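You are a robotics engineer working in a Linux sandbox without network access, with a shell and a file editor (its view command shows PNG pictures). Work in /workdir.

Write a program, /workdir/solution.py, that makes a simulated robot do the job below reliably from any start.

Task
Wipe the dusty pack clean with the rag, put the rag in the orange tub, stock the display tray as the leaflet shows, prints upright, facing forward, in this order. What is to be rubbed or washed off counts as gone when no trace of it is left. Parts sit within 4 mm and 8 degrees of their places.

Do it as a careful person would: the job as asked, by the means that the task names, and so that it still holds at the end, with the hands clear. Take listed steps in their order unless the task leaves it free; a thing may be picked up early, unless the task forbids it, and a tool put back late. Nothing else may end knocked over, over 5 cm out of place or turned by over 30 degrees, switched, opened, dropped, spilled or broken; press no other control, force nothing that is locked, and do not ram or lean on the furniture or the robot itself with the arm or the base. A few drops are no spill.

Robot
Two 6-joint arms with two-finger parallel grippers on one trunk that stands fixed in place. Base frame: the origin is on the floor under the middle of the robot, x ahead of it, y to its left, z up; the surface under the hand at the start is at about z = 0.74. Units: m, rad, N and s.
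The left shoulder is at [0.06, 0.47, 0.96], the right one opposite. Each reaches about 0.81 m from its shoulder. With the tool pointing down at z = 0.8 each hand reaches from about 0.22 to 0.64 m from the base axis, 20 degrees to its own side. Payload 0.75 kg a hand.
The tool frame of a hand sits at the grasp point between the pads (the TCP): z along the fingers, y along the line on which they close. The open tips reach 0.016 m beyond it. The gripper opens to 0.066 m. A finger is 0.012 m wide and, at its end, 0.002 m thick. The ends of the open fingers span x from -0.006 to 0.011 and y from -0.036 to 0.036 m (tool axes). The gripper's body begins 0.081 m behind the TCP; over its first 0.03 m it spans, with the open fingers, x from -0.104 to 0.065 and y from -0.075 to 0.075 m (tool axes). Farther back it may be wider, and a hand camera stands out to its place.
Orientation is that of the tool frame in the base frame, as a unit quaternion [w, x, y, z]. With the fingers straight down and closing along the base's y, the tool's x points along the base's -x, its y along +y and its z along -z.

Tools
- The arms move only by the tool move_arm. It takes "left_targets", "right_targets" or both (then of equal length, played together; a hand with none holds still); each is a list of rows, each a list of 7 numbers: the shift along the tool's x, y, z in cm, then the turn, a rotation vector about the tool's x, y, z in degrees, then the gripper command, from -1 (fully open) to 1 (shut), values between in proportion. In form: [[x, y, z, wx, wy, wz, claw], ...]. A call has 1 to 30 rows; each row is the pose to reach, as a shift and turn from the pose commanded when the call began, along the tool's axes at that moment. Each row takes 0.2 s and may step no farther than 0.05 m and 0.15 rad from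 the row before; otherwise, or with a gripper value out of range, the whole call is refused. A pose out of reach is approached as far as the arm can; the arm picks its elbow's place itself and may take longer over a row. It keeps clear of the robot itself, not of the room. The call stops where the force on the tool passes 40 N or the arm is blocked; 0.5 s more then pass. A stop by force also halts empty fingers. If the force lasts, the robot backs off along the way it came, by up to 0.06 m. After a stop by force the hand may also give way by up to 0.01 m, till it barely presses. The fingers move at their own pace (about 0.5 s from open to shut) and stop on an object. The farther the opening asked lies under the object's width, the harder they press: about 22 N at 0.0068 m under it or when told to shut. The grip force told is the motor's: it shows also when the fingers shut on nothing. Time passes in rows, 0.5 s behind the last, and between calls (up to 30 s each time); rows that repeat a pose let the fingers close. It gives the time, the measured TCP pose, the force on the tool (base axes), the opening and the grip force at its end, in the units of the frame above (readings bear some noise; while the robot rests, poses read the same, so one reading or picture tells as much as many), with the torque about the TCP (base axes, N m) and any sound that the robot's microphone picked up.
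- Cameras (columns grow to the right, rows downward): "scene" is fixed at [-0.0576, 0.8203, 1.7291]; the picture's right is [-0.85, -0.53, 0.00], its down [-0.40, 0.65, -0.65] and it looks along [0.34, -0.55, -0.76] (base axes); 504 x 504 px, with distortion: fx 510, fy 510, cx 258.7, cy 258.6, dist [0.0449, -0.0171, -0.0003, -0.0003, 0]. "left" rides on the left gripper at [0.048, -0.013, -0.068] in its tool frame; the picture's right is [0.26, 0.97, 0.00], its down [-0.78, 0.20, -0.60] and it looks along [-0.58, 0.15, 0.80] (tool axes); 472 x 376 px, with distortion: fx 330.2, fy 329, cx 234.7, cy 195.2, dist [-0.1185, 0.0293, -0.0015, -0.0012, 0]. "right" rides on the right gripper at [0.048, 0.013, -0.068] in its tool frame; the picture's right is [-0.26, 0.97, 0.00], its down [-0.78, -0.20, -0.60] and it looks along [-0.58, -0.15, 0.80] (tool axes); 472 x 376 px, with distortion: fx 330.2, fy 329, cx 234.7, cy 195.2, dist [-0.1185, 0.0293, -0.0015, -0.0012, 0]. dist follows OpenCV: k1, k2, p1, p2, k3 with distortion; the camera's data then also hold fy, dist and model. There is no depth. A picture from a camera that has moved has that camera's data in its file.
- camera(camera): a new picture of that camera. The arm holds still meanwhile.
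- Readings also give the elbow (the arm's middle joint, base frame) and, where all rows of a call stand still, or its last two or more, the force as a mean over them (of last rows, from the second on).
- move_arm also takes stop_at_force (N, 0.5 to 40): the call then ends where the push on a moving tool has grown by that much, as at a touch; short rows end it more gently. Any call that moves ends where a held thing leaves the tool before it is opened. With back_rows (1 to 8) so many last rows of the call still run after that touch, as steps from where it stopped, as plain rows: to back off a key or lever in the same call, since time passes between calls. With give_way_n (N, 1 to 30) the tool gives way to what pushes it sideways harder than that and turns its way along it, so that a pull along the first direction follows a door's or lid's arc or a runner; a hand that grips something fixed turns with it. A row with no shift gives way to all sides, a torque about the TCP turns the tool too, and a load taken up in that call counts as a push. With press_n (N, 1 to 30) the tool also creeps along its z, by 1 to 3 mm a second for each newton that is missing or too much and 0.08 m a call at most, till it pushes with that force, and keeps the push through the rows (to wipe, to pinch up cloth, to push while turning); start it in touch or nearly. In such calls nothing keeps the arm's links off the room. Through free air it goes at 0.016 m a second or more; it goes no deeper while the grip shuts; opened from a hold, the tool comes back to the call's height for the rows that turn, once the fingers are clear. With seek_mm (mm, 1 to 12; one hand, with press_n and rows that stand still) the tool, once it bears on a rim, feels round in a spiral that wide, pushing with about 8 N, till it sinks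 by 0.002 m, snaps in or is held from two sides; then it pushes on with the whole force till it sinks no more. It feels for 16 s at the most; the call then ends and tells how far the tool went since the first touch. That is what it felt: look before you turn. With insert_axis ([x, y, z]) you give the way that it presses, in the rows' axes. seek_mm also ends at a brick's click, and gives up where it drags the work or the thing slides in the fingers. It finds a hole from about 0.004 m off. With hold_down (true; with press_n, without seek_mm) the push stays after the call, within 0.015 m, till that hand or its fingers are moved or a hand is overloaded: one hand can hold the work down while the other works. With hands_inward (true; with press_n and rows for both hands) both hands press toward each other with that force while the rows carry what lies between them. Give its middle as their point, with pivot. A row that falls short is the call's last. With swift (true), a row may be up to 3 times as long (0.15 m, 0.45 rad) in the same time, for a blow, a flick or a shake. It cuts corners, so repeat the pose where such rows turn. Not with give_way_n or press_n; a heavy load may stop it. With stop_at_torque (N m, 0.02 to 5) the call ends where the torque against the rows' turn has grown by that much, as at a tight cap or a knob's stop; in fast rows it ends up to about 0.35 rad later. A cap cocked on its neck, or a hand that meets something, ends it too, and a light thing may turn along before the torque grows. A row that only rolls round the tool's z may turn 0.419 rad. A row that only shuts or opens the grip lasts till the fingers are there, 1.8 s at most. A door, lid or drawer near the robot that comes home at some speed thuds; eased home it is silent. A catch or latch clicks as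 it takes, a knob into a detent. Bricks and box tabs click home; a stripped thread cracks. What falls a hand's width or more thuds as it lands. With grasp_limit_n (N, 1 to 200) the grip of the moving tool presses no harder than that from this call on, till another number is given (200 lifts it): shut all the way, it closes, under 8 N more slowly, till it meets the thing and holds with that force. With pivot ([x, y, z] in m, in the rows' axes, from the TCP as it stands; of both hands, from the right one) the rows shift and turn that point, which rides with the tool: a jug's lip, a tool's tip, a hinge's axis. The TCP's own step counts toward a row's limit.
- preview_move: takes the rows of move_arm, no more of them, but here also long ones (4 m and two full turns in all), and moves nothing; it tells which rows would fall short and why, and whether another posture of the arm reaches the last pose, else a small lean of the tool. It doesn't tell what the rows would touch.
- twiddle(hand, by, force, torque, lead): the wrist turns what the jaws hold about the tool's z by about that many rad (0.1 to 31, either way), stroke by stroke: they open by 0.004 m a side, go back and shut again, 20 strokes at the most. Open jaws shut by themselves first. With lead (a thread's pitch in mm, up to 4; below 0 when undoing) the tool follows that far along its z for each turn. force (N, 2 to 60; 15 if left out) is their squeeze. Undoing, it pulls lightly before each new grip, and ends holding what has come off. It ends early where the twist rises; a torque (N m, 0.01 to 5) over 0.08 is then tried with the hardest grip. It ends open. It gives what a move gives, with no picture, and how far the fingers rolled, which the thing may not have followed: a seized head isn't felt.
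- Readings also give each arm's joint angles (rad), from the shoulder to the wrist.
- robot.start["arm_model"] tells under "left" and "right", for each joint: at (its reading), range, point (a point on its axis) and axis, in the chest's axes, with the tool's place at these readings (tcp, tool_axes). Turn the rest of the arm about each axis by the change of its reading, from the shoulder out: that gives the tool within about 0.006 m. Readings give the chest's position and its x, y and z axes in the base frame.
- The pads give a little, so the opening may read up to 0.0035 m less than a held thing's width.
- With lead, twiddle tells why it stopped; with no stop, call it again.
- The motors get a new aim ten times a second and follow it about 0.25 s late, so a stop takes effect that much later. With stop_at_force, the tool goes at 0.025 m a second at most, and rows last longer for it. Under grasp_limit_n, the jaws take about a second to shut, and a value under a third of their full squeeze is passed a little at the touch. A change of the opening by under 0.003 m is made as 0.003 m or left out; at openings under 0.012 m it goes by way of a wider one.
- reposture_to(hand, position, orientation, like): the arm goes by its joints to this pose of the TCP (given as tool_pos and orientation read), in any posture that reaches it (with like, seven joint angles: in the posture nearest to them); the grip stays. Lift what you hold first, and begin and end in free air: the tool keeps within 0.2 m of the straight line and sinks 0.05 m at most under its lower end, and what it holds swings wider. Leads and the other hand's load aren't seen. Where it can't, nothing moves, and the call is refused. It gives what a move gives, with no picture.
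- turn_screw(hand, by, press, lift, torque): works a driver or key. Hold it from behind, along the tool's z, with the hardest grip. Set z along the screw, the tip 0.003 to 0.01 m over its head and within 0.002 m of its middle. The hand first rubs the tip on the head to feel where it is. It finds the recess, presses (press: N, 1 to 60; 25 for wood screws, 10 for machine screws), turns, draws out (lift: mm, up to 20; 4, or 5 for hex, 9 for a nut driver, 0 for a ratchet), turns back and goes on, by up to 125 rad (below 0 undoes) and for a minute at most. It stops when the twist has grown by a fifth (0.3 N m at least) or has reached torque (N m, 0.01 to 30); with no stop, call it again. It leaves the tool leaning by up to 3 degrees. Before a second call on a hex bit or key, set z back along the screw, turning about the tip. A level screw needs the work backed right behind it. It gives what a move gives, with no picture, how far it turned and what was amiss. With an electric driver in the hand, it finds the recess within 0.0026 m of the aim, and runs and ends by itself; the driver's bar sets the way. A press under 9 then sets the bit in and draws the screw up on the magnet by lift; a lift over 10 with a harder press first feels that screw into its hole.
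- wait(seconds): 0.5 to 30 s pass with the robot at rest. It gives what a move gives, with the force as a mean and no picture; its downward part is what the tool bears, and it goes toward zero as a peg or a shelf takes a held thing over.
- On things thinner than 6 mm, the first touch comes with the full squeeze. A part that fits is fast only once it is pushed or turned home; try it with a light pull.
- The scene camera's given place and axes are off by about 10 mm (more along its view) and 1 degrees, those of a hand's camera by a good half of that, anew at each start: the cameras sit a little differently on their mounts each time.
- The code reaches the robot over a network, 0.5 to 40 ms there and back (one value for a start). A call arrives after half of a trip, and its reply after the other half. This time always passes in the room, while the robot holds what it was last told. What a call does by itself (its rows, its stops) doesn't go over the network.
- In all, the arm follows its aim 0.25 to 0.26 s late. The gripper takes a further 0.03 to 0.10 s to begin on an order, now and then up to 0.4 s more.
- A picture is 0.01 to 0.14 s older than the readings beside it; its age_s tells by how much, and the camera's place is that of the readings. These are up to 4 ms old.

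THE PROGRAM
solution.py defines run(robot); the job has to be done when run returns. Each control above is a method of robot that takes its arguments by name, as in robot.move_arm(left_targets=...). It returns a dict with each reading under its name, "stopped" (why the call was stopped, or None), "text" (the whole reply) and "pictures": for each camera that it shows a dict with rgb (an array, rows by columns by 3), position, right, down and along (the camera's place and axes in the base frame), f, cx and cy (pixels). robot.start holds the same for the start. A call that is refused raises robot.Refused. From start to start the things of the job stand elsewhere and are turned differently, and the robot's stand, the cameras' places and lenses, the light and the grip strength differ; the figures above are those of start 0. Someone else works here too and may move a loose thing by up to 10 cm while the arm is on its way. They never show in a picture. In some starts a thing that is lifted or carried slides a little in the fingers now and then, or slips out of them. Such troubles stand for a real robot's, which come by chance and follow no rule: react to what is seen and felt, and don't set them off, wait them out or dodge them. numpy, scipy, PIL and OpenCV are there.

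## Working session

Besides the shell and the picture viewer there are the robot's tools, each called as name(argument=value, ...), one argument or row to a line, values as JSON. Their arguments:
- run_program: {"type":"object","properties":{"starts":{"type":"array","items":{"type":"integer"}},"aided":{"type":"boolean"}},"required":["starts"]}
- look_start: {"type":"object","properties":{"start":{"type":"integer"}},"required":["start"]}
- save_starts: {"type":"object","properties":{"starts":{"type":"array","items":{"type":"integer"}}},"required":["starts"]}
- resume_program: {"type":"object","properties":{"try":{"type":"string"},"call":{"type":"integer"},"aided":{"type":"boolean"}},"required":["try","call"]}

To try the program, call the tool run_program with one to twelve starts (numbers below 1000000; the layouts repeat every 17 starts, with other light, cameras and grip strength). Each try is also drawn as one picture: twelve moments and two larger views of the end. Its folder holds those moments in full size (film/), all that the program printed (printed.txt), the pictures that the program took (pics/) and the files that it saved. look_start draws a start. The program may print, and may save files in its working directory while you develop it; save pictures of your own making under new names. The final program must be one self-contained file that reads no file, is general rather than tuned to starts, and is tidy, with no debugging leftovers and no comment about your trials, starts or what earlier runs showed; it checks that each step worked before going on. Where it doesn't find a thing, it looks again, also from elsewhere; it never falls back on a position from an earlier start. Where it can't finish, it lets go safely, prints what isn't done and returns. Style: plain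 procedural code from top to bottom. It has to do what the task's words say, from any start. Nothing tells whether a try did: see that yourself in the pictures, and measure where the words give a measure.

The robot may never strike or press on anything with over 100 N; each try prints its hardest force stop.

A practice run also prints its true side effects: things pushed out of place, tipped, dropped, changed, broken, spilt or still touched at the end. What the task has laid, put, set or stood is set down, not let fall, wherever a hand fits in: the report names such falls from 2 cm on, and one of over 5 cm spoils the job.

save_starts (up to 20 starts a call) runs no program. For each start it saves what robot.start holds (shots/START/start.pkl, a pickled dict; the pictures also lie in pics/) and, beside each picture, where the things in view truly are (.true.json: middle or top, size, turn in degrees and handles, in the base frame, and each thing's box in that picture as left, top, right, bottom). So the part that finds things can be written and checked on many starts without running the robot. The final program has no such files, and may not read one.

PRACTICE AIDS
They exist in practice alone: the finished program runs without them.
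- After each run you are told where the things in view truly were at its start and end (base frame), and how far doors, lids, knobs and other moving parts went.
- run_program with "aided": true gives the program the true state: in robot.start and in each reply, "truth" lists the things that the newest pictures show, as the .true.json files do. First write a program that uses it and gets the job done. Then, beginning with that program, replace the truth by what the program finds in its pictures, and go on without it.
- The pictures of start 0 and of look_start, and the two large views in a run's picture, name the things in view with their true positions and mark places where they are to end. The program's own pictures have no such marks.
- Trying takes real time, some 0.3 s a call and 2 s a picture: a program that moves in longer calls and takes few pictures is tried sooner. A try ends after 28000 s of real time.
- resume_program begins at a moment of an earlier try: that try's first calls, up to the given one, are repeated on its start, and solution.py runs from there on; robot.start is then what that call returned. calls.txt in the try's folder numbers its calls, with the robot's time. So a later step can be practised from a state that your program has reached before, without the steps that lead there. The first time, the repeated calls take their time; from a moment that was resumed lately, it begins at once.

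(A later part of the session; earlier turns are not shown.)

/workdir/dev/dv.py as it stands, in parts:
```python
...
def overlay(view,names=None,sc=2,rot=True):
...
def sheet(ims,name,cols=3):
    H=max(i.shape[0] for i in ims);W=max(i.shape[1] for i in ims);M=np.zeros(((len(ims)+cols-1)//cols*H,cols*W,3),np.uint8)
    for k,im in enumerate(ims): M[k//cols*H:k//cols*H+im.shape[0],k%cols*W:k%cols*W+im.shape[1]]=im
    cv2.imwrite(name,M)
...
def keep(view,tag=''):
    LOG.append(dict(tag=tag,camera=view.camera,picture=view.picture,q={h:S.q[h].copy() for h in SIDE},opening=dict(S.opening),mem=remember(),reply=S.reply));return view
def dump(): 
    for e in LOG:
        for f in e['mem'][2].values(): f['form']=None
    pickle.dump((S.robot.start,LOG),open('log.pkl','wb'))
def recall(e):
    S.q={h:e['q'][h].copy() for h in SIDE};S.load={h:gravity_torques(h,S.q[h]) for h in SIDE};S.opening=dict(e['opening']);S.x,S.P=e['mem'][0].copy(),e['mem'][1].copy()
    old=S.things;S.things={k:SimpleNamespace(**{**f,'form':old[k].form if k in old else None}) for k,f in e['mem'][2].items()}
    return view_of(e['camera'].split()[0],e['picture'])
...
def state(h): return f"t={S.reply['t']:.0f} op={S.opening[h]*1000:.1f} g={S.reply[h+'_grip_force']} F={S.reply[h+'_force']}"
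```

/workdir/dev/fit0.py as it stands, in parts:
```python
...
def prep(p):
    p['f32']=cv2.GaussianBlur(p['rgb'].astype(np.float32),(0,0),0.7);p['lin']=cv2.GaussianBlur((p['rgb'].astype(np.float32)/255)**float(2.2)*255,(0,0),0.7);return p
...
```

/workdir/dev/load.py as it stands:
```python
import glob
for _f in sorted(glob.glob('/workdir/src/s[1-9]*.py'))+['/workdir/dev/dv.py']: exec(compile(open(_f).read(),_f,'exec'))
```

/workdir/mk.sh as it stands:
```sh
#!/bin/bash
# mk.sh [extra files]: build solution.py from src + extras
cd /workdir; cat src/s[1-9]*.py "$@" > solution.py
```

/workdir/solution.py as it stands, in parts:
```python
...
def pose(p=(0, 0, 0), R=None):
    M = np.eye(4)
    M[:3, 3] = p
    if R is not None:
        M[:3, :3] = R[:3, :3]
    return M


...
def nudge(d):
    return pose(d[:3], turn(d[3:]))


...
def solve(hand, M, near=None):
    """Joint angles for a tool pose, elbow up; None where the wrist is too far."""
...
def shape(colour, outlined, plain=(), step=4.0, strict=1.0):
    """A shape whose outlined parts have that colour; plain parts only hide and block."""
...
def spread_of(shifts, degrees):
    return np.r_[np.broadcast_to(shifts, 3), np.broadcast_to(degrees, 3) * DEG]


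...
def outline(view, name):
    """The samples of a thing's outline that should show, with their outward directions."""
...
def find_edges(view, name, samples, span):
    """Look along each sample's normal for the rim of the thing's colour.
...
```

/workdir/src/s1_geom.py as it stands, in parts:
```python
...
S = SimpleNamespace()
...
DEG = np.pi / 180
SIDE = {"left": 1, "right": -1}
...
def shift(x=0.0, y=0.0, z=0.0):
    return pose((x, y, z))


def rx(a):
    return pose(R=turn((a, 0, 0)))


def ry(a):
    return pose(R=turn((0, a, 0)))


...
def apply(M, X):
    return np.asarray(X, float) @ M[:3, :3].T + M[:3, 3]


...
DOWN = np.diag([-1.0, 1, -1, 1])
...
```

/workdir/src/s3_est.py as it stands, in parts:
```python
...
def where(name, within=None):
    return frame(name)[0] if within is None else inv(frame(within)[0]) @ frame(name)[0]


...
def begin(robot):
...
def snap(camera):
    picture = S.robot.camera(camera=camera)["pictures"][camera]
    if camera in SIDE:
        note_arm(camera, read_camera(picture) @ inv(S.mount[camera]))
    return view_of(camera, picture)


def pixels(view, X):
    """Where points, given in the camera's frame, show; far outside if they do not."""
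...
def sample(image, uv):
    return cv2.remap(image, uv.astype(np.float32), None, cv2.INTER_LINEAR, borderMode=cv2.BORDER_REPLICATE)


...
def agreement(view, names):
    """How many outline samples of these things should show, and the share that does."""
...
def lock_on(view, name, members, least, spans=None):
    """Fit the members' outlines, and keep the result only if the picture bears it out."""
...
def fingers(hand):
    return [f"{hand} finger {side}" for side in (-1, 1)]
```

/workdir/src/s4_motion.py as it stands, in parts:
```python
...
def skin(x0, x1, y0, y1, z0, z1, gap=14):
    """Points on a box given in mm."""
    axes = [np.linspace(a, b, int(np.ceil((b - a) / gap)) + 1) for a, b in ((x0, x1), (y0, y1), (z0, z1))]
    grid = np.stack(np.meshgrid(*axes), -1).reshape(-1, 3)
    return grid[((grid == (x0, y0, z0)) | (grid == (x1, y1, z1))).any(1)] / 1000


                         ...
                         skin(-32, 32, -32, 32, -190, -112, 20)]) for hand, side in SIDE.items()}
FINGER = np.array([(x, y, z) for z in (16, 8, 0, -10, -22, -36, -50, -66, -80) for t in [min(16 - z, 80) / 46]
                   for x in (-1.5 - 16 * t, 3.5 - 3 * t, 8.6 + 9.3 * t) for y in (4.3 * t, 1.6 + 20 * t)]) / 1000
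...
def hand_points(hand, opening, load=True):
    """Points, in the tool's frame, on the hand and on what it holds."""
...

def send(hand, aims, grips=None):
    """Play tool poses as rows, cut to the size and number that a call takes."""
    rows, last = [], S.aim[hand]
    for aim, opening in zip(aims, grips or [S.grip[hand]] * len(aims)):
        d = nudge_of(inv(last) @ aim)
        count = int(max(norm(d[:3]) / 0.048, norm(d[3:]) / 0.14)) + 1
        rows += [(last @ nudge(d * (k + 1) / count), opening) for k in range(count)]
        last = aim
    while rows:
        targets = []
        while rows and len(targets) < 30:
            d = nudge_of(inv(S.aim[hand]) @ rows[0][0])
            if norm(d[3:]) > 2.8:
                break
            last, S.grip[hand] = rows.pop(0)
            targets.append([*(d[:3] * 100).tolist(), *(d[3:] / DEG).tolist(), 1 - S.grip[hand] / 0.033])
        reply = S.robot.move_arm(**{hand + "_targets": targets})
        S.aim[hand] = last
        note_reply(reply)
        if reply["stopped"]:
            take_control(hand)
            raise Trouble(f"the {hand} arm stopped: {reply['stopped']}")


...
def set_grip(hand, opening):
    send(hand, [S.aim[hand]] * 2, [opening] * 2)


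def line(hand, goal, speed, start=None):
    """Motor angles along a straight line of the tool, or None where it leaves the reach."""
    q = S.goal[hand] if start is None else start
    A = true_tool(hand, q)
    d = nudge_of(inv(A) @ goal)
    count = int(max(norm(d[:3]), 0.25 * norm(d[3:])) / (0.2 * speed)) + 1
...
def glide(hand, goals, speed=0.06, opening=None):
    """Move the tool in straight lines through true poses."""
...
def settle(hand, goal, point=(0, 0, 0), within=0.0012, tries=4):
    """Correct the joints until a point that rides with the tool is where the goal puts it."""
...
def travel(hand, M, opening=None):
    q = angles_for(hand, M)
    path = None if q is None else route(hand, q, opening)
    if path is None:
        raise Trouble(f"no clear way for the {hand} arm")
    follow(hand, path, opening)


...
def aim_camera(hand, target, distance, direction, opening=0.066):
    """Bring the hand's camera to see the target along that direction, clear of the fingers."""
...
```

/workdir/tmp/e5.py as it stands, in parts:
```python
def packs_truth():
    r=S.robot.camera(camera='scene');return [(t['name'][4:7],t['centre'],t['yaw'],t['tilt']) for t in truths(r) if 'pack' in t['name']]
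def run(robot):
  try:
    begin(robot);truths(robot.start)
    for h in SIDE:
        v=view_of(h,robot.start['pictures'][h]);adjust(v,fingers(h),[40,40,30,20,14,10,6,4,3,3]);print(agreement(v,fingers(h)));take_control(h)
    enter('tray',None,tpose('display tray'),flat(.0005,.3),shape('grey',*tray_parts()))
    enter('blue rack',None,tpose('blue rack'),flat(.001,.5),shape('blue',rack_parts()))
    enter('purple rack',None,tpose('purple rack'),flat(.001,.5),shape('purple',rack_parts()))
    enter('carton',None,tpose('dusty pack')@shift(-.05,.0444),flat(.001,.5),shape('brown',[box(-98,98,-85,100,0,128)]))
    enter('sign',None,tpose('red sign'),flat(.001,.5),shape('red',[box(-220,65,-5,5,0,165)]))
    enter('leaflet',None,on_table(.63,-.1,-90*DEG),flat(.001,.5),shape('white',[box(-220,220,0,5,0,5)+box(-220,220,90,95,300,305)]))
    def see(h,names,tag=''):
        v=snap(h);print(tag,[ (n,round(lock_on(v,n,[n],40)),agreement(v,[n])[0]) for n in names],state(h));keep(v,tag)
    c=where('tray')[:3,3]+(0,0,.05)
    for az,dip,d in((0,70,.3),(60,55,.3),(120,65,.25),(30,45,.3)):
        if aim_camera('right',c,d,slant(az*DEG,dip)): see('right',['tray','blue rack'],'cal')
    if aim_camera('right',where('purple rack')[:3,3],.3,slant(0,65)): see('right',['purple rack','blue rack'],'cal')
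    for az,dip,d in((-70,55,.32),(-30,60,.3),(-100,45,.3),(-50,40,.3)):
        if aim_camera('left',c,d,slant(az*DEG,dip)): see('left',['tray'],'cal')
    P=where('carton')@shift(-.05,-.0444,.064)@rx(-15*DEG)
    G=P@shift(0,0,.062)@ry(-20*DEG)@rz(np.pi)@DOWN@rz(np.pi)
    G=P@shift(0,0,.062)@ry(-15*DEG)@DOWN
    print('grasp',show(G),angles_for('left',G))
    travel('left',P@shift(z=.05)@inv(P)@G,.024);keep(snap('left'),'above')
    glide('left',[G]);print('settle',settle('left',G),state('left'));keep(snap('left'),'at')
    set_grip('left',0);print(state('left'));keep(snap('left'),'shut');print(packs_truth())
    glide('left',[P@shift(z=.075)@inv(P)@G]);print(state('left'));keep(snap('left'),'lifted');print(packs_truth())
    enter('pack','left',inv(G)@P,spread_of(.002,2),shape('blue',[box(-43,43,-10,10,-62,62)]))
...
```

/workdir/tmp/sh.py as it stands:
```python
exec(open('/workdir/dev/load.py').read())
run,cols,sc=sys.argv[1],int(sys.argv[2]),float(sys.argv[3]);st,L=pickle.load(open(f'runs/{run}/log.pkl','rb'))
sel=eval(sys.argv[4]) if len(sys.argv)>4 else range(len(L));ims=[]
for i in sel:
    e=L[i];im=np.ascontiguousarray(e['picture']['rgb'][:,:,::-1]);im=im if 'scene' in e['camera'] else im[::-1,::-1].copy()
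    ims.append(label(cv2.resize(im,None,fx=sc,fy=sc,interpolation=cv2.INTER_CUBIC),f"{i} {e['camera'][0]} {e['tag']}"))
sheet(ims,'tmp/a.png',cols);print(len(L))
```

View /workdir/tmp/a.png

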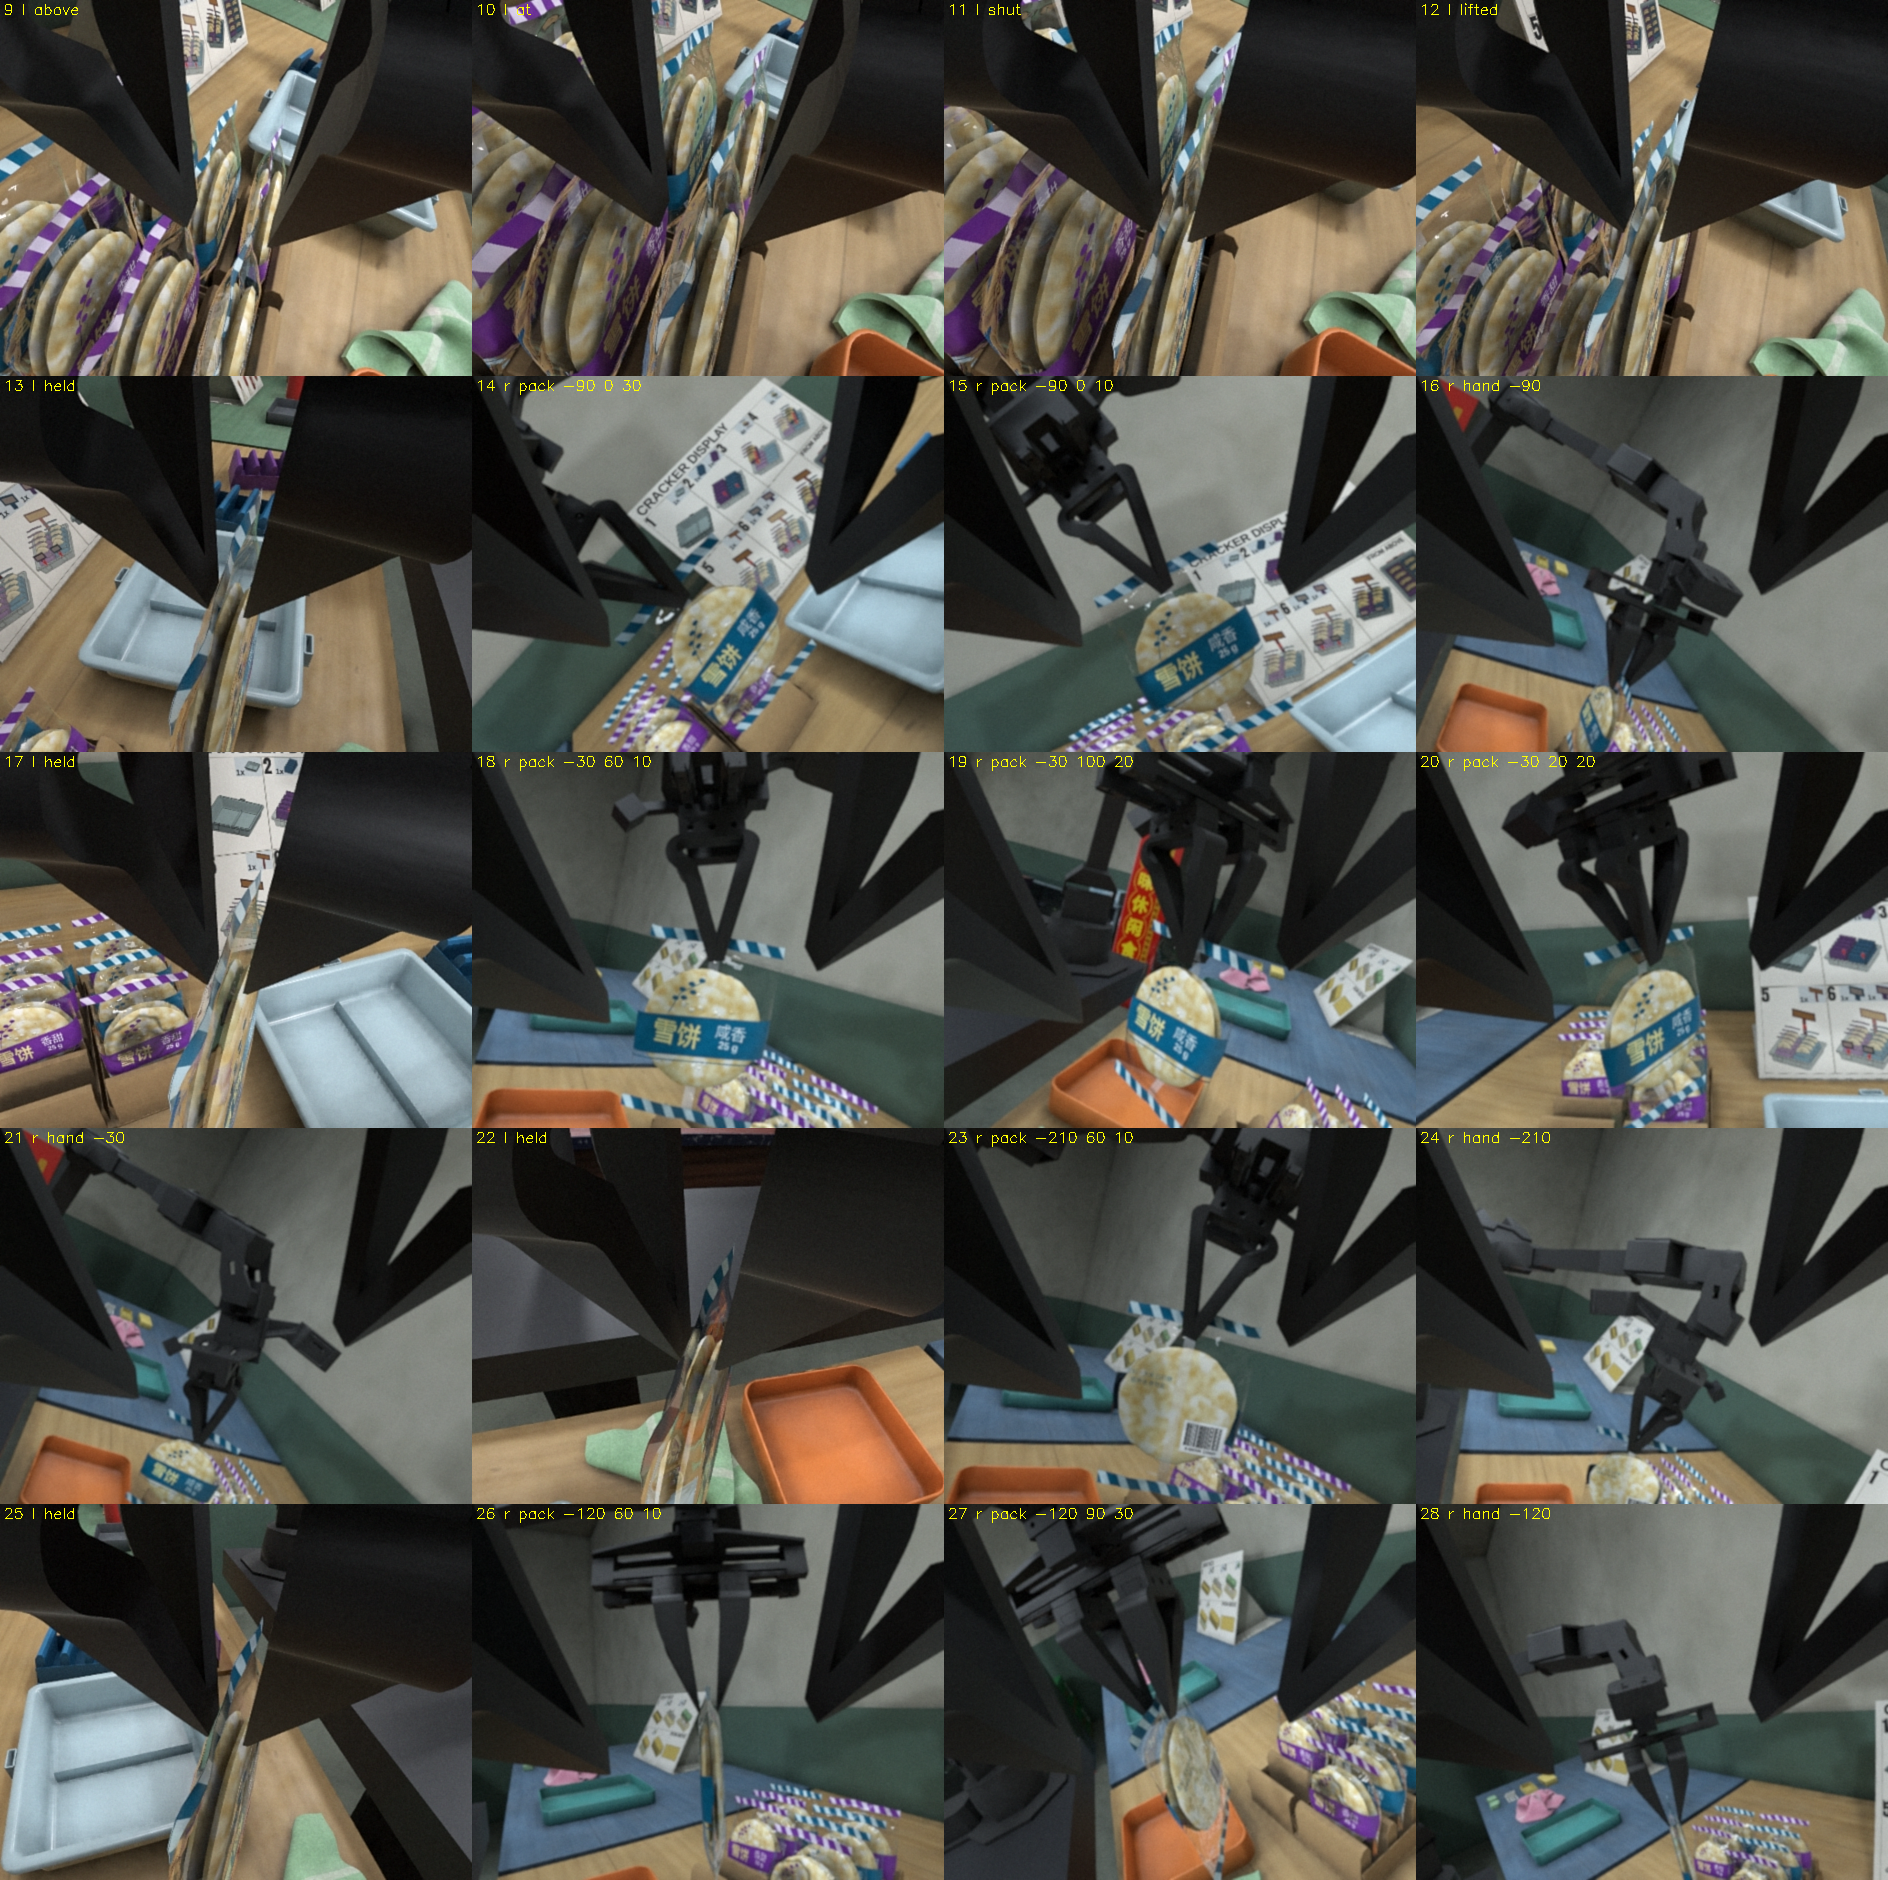

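```bash
cd /workdir; sed -n 25,36p runs/008_start1/calls.txt | cut -c1-200; cat > tmp/u6.py <<'E'
exec(open('/workdir/dev/load.py').read())
st,L=pickle.load(open('runs/008_start1/log.pkl','rb'));begin(SimpleNamespace(start=st))
print(L[11]['reply']['text'][-700:])
ims=[]
for i in (15,18,19,23):
    v=recall(L[i]);gx,gz=np.meshgrid(np.arange(-55,55,.25),np.arange(75,-75,-.25))
    X=np.stack([gx,gx*0,gz],-1)/1000;uv=pixels(v,apply(where('pack',v.camera),X));im=sample(v.picture['rgb'],uv)[:,:,::-1].copy()
    for k in range(-50,51,10): cv2.line(im,((k+55)*4,0),((k+55)*4,8),(0,255,255));cv2.line(im,((k+55)*4,296),((k+55)*4,304),(0,255,255))
    for k in range(-70,71,10): cv2.line(im,(0,(75-k)*4),(8,(75-k)*4),(0,255,255));cv2.line(im,(216,(75-k)*4),(224,(75-k)*4),(0,255,255))
    ims.append(im)
sheet(ims,'tmp/a.png',4)
ims=[]
for i in (16,18,21,24,26,28):
    v=recall(L[i]);im=cv2.resize(v.picture['rgb'][:,:,::-1].copy(),None,fx=1.4,fy=1.4);im=(255*(im/255)**.6).astype(np.uint8)
    for u in pixels(v,apply(where('left',v.camera),hand_points('left',S.opening['left'],False))): cv2.circle(im,tuple((u*1.4).astype(int).tolist()),1,(0,255,0),-1)
    ims.append(im[::-1,::-1])
sheet(ims,'tmp/b.png',3)
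E
python tmp/u6.py
```

```text
25 46.0 s camera
26 47.1 s move_arm
27 47.1 s camera
28 47.2 s camera
29 49.1 s move_arm
30 49.1 s camera
31 49.1 s camera
32 51.5 s move_arm
33 51.5 s camera
34 58.3 s move_arm
35 61.4 s move_arm
36 61.4 s camera
ft_torque: [0.02, -0.01, 0.07]
left_opening: 0.0103
left_grip_force: 32.5
left_joint angles: [0.351, 0.599, 0.0, 1.403, 0.405, 1.281, -1.096]
left_elbow: [0.2649, 0.3951, 1.1741]
right_tool_pos: [0.3439, -0.5069, 0.9358]
right_orientation: [-0.029, -0.212, 0.976, -0.029]
right_force: [0.9, 0.8, -0.2]
right_mean force: [0.89, 0.31, -0.21]
right_ft_torque: [0.01, -0.02, -0.04]
right_opening: 0.066
right_grip_force: 0.0
right_joint angles: [-0.079, -0.119, 0.0, 2.138, -0.079, 1.164, -0.475]
right_elbow: [0.0842, -0.4719, 1.2651]
left joints allow a turn about the tool's z of: [1.92, -4.014]
chest position: [-0.0001, 0.0001, 0.9599]
chest axes: [[1.0, 0.0, 0.0], [0.0, 1.0, 0.0], [0.0, 0.0, 1.0]]
```

View /workdir/tmp/a.png

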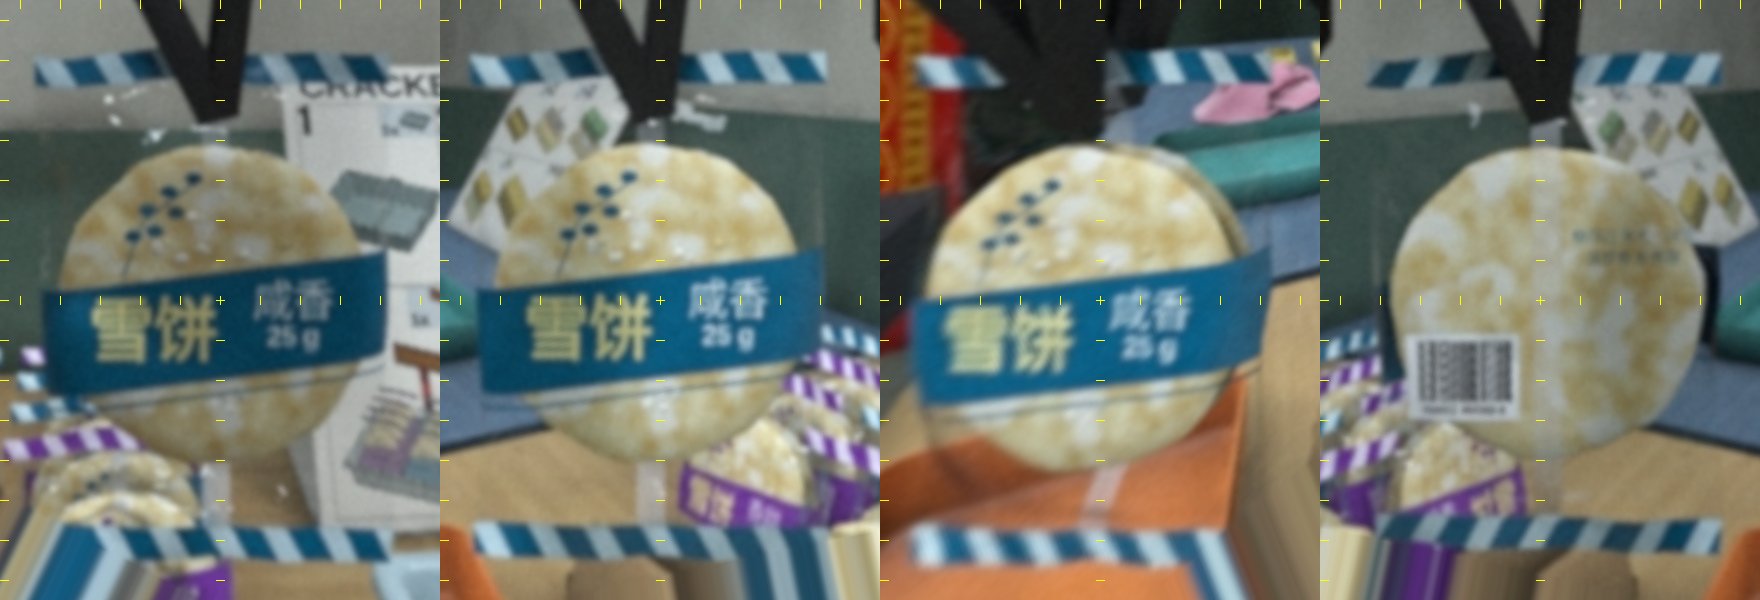

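View /workdir/tmp/b.png

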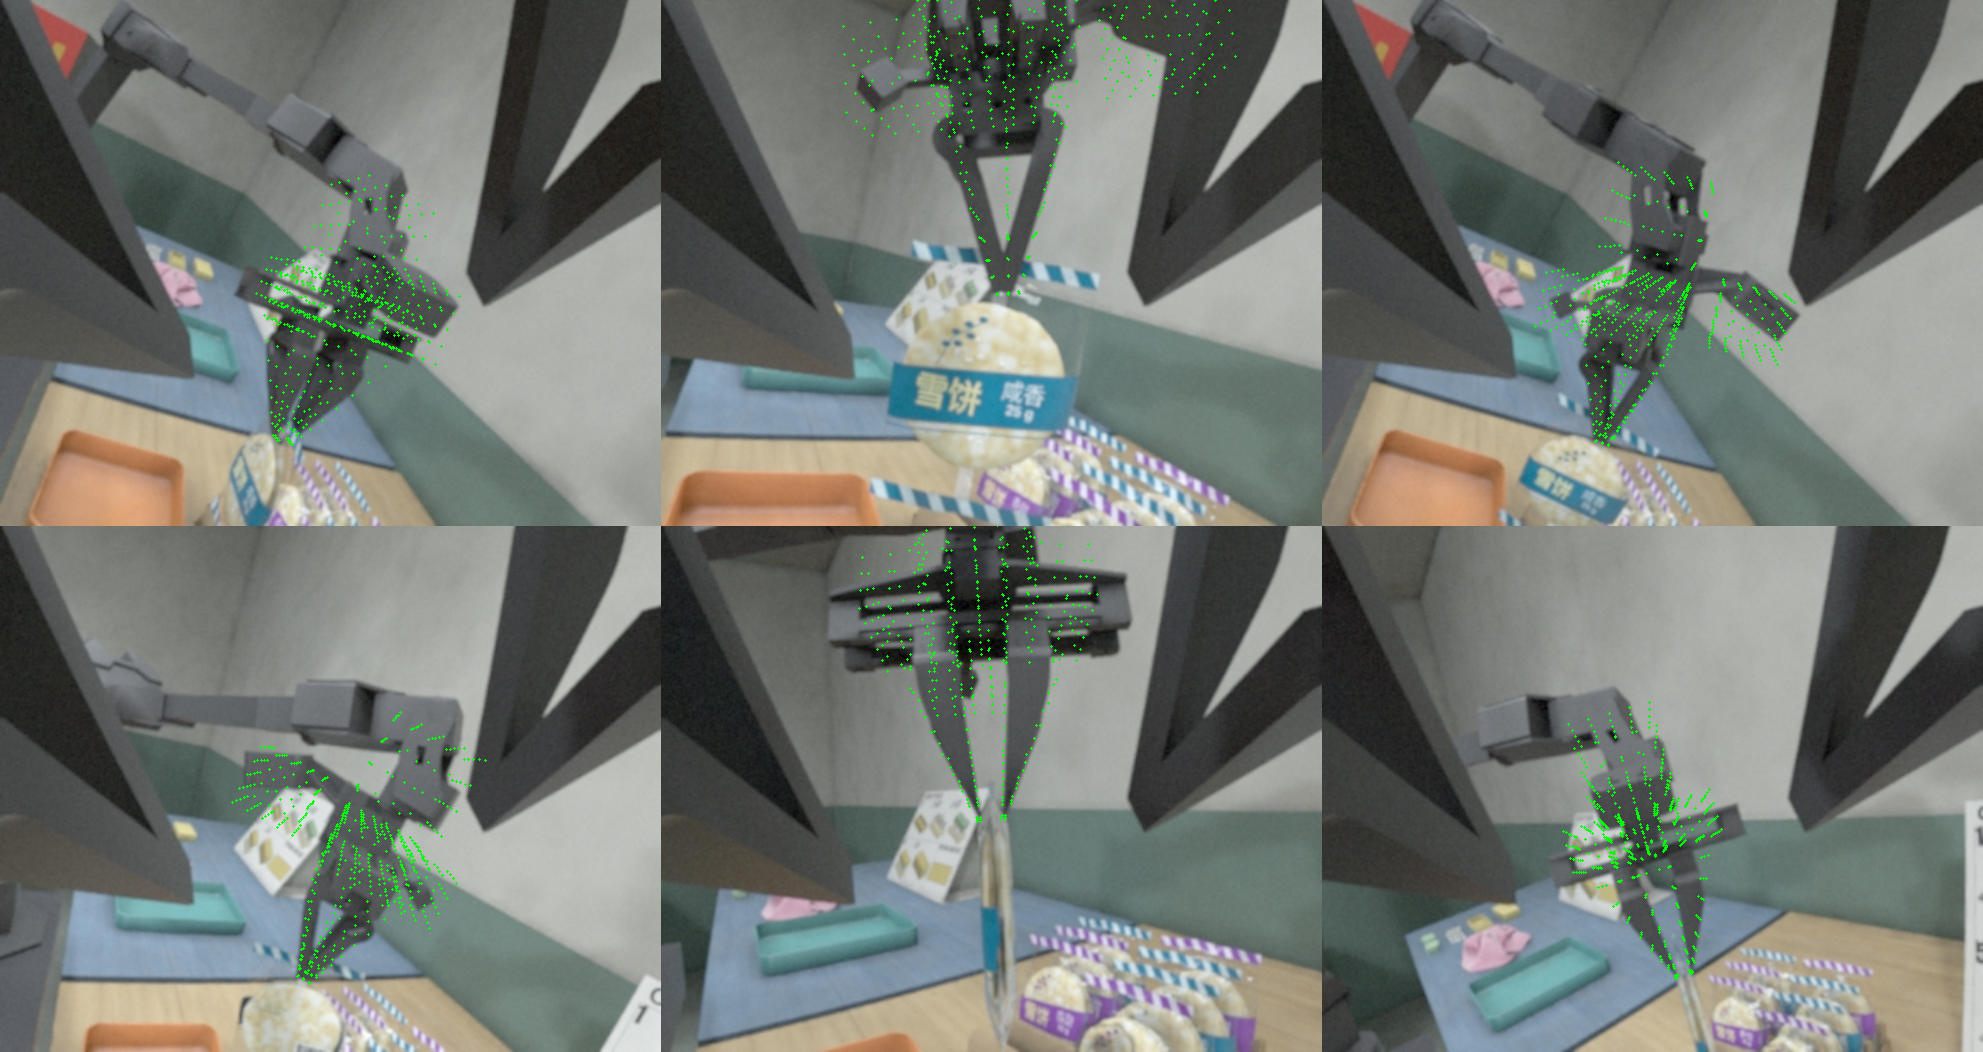

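```bash
cd /workdir/src && python - <<'E'
s=open('s4_motion.py').read()
a=s.index("BODY = ");b=s.index("FINGER = ")
s=s[:a]+'''BODY = {hand: np.vstack([skin(-20, 20, -75, 75, -112, -81), skin(-106, -50, -23, 23, -150, -108),
                         skin(30, 64, -13 * side - 12, -13 * side + 12, -88, -64),
                         skin(-32, 32, -28, 28, -215, -81, 20)]) for hand, side in SIDE.items()}
'''+s[b:]
s=s.replace("def send(hand, aims, grips=None):","def send(hand, aims, grips=None, **options):").replace('''{hand + "_targets": targets})''','''{hand + "_targets": targets}, **options)''')
s=s.replace('''    send(hand, [S.aim[hand]] * 2, [opening] * 2)
''','''    send(hand, [S.aim[hand]] * 2, [opening] * 2)


def pinch(hand, force):
    """Shut the fingers with at most that force; gives the opening they stop at."""
    send(hand, [S.aim[hand]] * 2, [0] * 2, grasp_limit_n=force)
    return S.opening[hand]
''')
open('s4_motion.py','w').write(s)
E
cd ..; python - <<'E'
s=open('tmp/e5.py').read()
a=s.index("    P=where('carton')")
pre=s[:a].replace("for az,dip,d in((0,70,.3),(60,55,.3),(120,65,.25),(30,45,.3)):","for az,dip,d in((0,70,.3),(60,55,.3),(120,65,.25))[:NR]:").replace("    if aim_camera('right',where('purple","    if NR and aim_camera('right',where('purple").replace("def run(robot):\n  try:\n","def prep(robot,NR=3):\n")
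pre=pre.replace("    def see(h,names,tag=''):\n        v=snap(h);print(tag,[ (n,round(lock_on(v,n,[n],40)),agreement(v,[n])[0]) for n in names],state(h));keep(v,tag)\n","")
pre="def see(h,names,tag=''):\n    v=snap(h);r=[round(lock_on(v,n,[n],40)) for n in names];keep(v,tag)\n    if not r[0]: print('no lock',tag,names)\n"+pre.replace("print(agreement(v,fingers(h)));","")
open('tmp/pre.py','w').write(pre)
E
cat > tmp/e6.py <<'E'
def run(robot):
  try:
    prep(robot,0);h='left';first=True
    def test(lane,k,x,depth,F):
        nonlocal first
        P=where('carton')@shift(.05*lane,-.0444+.036*k,.064)@rx(-15*DEG)
        lean=(15 if k<2 else 35 if lane<0 else 45)*DEG
        G=P@shift(x,0,.062-depth)@ry(-lean)@DOWN@shift(-.0035,0,-.016);up=P@shift(z=depth+.012)@inv(P)@G
        if first: travel(h,P@shift(z=.05)@inv(P)@G,.024);first=False
        else: glide(h,[where(h)+np.pad([[0],[0],[.0]],((0,1),(3,0))),up],.15)
        glide(h,[G]);settle(h,G);t=S.reply['t'];pinch(h,F);a=state(h);p=apply(inv(P)@where(h),(.0035,0,.016))*1000
        print(lane,k,'F',F,'tip',p,a,round(S.reply['t']-t,1),[l for l in S.reply['text'].split('\n') if 'ound' in l])
        set_grip(h,.024);glide(h,[up],.1)
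    for d in(.004,.008,.012,.016,.022,.03): test(-1,0,0,d,4)
    for d in(.006,.012,.02,.03): test(-1,0,-.032,d,4)
    test(-1,1,0,.016,8);test(-1,2,0,.016,12);test(1,0,0,.016,16);test(1,1,0,.016,20);test(1,2,-.02,.016,25);test(-1,3,0,.005,30)
    print(packs_truth())
  finally: dump()
E
./mk.sh dev/dv.py tmp/pre.py tmp/e6.py
```

```text
(no output)
```

run_program(
  starts=[1],
  aided=true,
)

```text
start 1: the program ran to its end; ended at 137 s after 113 calls; force stops 0; side effects: ct salted broken; picture: runs/009_start1/film.png
truly, at the start (base frame, m): rag middle [0.282, 0.112, 0.752], its own corners [[0.368, 0.166, 0.747], [0.309, 0.109, 0.743], [0.225, 0.022, 0.743], [0.238, 0.169, 0.743]], 50% lying open; dusty pack middle [0.472, 0.136, 0.804], turned -82.0 degrees; tub top [0.303, 0.267, 0.744], turned -93.0 degrees; display tray middle [0.422, -0.094, 0.767], turned -86.0 degrees; purple rack middle [0.423, -0.511, 0.767], turned 107.0 degrees; new sweet cracker pack middle [0.493, 0.24, 0.804], turned -82.0 degrees; new sweet cracker pack middle [0.528, 0.245, 0.804], turned -82.0 degrees; new sweet cracker pack middle [0.578, 0.151, 0.804], turned -82.0 degrees; purple price ticket middle [0.276, -0.261, 0.785], turned -90.0 degrees; blue rack middle [0.466, -0.318, 0.767], turned 86.0 degrees; new salted cracker pack middle [0.457, 0.235, 0.804], turned -82.0 degrees; new salted cracker pack middle [0.507, 0.141, 0.804], turned -82.0 degrees; new salted cracker pack middle [0.543, 0.146, 0.804], turned -82.0 degrees; new salted cracker pack middle [0.564, 0.25, 0.804], turned -82.0 degrees; blue price ticket middle [0.276, -0.341, 0.785], turned -90.0 degrees; red sign middle [0.279, -0.451, 0.83], turned -90.0 degrees
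truly, at the end (base frame, m): rag middle [0.282, 0.112, 0.752], its own corners [[0.368, 0.166, 0.747], [0.309, 0.109, 0.743], [0.225, 0.022, 0.743], [0.238, 0.169, 0.743]], 50% lying open; dusty pack middle [0.472, 0.137, 0.804], turned -82.0 degrees; tub top [0.303, 0.267, 0.744], turned -93.0 degrees; display tray middle [0.422, -0.094, 0.767], turned -86.0 degrees; purple rack middle [0.423, -0.511, 0.767], turned 107.0 degrees; new sweet cracker pack middle [0.493, 0.24, 0.804], turned -82.0 degrees; new sweet cracker pack middle [0.529, 0.245, 0.804], turned -82.0 degrees; new sweet cracker pack middle [0.579, 0.152, 0.804], turned -82.0 degrees; purple price ticket middle [0.276, -0.261, 0.785], turned -90.0 degrees; blue rack middle [0.466, -0.318, 0.767], turned 86.0 degrees; new salted cracker pack middle [0.459, 0.234, 0.802], turned -82.0 degrees; new salted cracker pack middle [0.508, 0.141, 0.803], turned -82.0 degrees; new salted cracker pack middle [0.545, 0.146, 0.803], turned -82.0 degrees; new salted cracker pack middle [0.567, 0.251, 0.802], turned -82.0 degrees; blue price ticket middle [0.276, -0.341, 0.785], turned -90.0 degrees; red sign middle [0.279, -0.451, 0.83], turned -90.0 degrees
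-1 0 F 4 tip [ 0.27 -1.98 54.82] t=30 op=7.7 g=2.5 F=[-1.3, -0.1, 0.6] 1.9 []
-1 0 F 4 tip [ 0.25 -0.21 50.85] t=36 op=9.6 g=10.9 F=[-0.4, -0.5, 0.3] 2.0 []
-1 0 F 4 tip [ 0.15 -0.49 51.19] t=45 op=8.6 g=17.4 F=[0.9, -0.6, -0.4] 2.4 []
-1 0 F 4 tip [-0.52 -2.08 45.99] t=52 op=13.2 g=6.3 F=[-0.6, 0.9, 0.6] 1.7 []
-1 0 F 4 tip [ 0.2   0.69 38.84] t=58 op=17.3 g=4.8 F=[2.7, -0.1, 3.3] 2.0 []
-1 0 F 4 tip [ 0.5   0.86 31.2 ] t=64 op=17.3 g=3.3 F=[2.4, 0.8, 3.2] 1.8 []
-1 0 F 4 tip [-32.2   -0.67  53.51] t=71 op=5.5 g=5.6 F=[0.4, 0.3, 1.8] 2.6 []
-1 0 F 4 tip [-32.02  -0.13  50.24] t=80 op=7.0 g=5.4 F=[2.6, -0.4, 0.5] 2.0 []
-1 0 F 4 tip [-31.06  -0.13  41.08] t=88 op=11.0 g=5.1 F=[3.1, -0.7, 0.2] 2.3 []
-1 0 F 4 tip [-31.55  -1.28  31.13] t=97 op=13.9 g=5.1 F=[0.7, 0.1, 3.4] 1.7 []
-1 1 F 8 tip [ 0.6  -0.12 43.45] t=103 op=15.6 g=8.1 F=[-0.5, -0.1, 2.8] 1.3 []
-1 2 F 12 tip [ 0.83 -0.5  44.86] t=108 op=15.8 g=9.7 F=[0.1, 0.4, 1.9] 1.3 []
1 0 F 16 tip [ 0.52  0.54 47.49] t=118 op=13.2 g=15.7 F=[1.3, 0.3, 0.2] 1.5 []
1 1 F 20 tip [-0.07 -0.18 44.41] t=124 op=14.4 g=18.2 F=[3.1, -1.2, -0.1] 1.5 []
1 2 F 25 tip [-19.11  -0.26  44.94] t=130 op=11.0 g=22.9 F=[-0.2, 0.8, 2.9] 1.3 []
-1 3 F 30 tip [-0.28 -0.34 57.32] t=135 op=4.6 g=32.0 F=[3.4, 0.7, 0.2] 1.1 []
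[('y p', [0.472, 0.137, 0.804], -82.0, 73), ('swe', [0.493, 0.24, 0.804], -82.0, 73), ('swe', [0.529, 0.245, 0.804], -82.0, 73), ('swe', [0.579, 0.152, 0.804], -82.0, 73), ('sal', [0.459, 0.234, 0.802], -82.0, 70), ('sal', [0.508, 0.141, 0.803], -82.0, 72), ('sal', [0.545, 0.146, 0.803], -82.0, 71), ('sal', [0.567, 0.251, 0.802], -82.0, 68)]
```

```bash
cd /workdir
cat >> dev/dv.py <<'E'
def fitshape(obs,build,par,free,spans,prior=2.0,loose=(.003,1.5)):
    """obs: list of (entry-like recall function giving view, name). per-observation pose is free."""
    from scipy.spatial import cKDTree
    D=[np.zeros(6) for _ in obs];p0=dict(par)
    for span in spans:
        names=free if span<=7 else [];N=6*len(obs)+len(names);H=np.zeros((N,N));g=np.zeros(N);rs=[];cache={}
        for a,(get,name,arg) in enumerate(obs):
            if arg not in cache:
                cache[arg]=(build(par,arg),[build({**par,k:par[k]+.01},arg) for k in names])
            form,alts=cache[arg]
            v=get();t=S.things[name];t.form=form;t.pose=t.pose@nudge(S.x[t.at])@nudge(D[a]);S.x[t.at]=0
            s=outline(v,name);W=1/spread_of(*loose)**2;sl=slice(6*a,6*a+6);H[sl,sl]+=np.diag(W);g[sl]-=W*D[a]
            if len(s[0])<4: continue
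            n,off,cl=find_edges(v,name,s,span);M=where(name,v.camera);X=apply(M,s[0])
            slope=(np.c_[n,-(n*X[:,:2]).sum(1)/X[:,2]]*v.picture['f']/X[:,2:])@M[:3,:3]
            J=np.zeros((len(X),N));J[:,sl]=np.c_[slope,np.cross(s[0],slope)]
            for k,f in enumerate(alts):
                d,i=cKDTree(f.points).query(s[0]);J[:,6*len(obs)+k]=((f.points[i]-s[0])*slope).sum(1)/.01*(d<1e-4)
            no=max(.5,span/4);w=cl/no**2/(1+(off/no)**2);H+=J.T@(J*w[:,None]);g+=J.T@(w*off);rs.append(off[cl>0])
        for k,nm in enumerate(names): H[6*len(obs)+k,6*len(obs)+k]+=1/prior**2;g[6*len(obs)+k]-=(par[nm]-p0[nm])/prior**2
        x=np.linalg.solve(H,g)
        for a in range(len(obs)): D[a]+=x[6*a:6*a+6]
        for k,nm in enumerate(names): par[nm]+=x[6*len(obs)+k]
    print('med',np.median(abs(np.concatenate(rs))).round(2),len(np.concatenate(rs)),{k:round(float(v),2) for k,v in par.items()})
    return D
def posed(obs,D,build,par):
    for (get,name,arg),d in zip(obs,D):
        v=get();t=S.things[name];t.form=build(par,arg);t.pose=t.pose@nudge(S.x[t.at])@nudge(d);S.x[t.at]=0;yield v,name
E
cat > tmp/u7.py <<'E'
exec(open('/workdir/dev/load.py').read())
st,L=pickle.load(open('runs/008_start1/log.pkl','rb'));begin(SimpleNamespace(start=st))
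def build(p,colour):
    parts=[]
    for z,x0,e in((p['zt'],p['xt'],'t'),(-p['zb'],p['xb'],'b')):
        for k in range(6):
            x=x0+p['per']*k
            parts.append([(x+dx*p['w']/2-dz*p['sl'],p[f'{e}{k}']+dy,z+dz*p['h']) for dx in(-1,1) for dz in(-1,1) for dy in(-.3,.3)])
    xs=(-p['bw'],-30,-15,15,30,p['bw']);ys=(p['y0'],p['y1'],p['y2'],p['y2'],p['y1'],p['y0'])
    for k in range(5):
        parts.append([(xs[j],-ys[j]+dy,z+xs[j]*p['bs']/43) for j in(k,k+1) for z in(p['b0z'],p['b1z']) for dy in(0,.5)])
    lens=[(r*np.cos(t),y,r*np.sin(t)) for t in np.arange(12)*np.pi/6 for r,y in((39,-1),(39,3),(25,-6),(25,7))]
    return shape(colour,parts,[lens],step=5)
par=dict(zt=58,zb=58,xt=-31.5,xb=-31,per=13.3,w=6.7,sl=2.4,h=4,bw=43,y0=1,y1=6.5,y2=9.3,bs=5,b0z=-19,b1z=7.5,**{f'{e}{k}':0. for e in 'tb' for k in range(6)})
def getter(i):
    def get():
        v=recall(L[i])
        for n,t in S.things.items(): t.known=t.form is not None and(n=='pack' or 'finger' in n)
        S.things['pack'].known=True;S.things['pack'].pose=S.things['pack'].pose@shift(-.002,0,0);return v
    return get
obs=[(getter(i),'pack','blue') for i in(14,15,18,19,20,23,27,21)]
D=fitshape(obs,build,par,[k for k in par if k not in('zt','bw')],[10,10,7,7,5,5,4,4,3,3,3,3])
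print(np.array(D)*[1000,1000,1000,57,57,57])
sheet([overlay(v,[n],2)[200:,200:750] for v,n in posed(obs,D,build,par)],'tmp/a.png',4)
E
python tmp/u7.py
```

```text
med 0.31 681 {'zt': 58.0, 'zb': 59.63, 'xt': -31.97, 'xb': -31.81, 'per': 13.87, 'w': 7.82, 'sl': 2.17, 'h': 3.89, 'bw': 43.0, 'y0': 1.86, 'y1': 6.29, 'y2': 6.09, 'bs': 5.37, 'b0z': -17.68, 'b1z': 8.36, 't0': -1.18, 't1': 0.6, 't2': -0.13, 't3': 1.62, 't4': 1.32, 't5': 0.34, 'b0': -0.93, 'b1': -1.35, 'b2': -0.71, 'b3': -0.97, 'b4': -0.54, 'b5': -0.89}
[[ 0.37 -1.04  0.4  -0.29  0.01  0.05]
 [ 0.47 -0.46 -0.08 -0.68 -0.11 -1.05]
 [-0.68 -0.46  0.31 -0.41  0.09 -0.53]
 [ 0.82 -0.51 -0.11 -0.57  0.32  0.11]
 [ 1.35  0.09 -0.26 -0.39 -0.03 -0.1 ]
 [ 0.18 -0.27  0.01 -0.35 -0.06  0.18]
 [ 0.62  0.51  1.27 -1.18 -0.91 -1.  ]
 [ 0.21  1.57 -2.04  0.43  0.21  0.12]]
```

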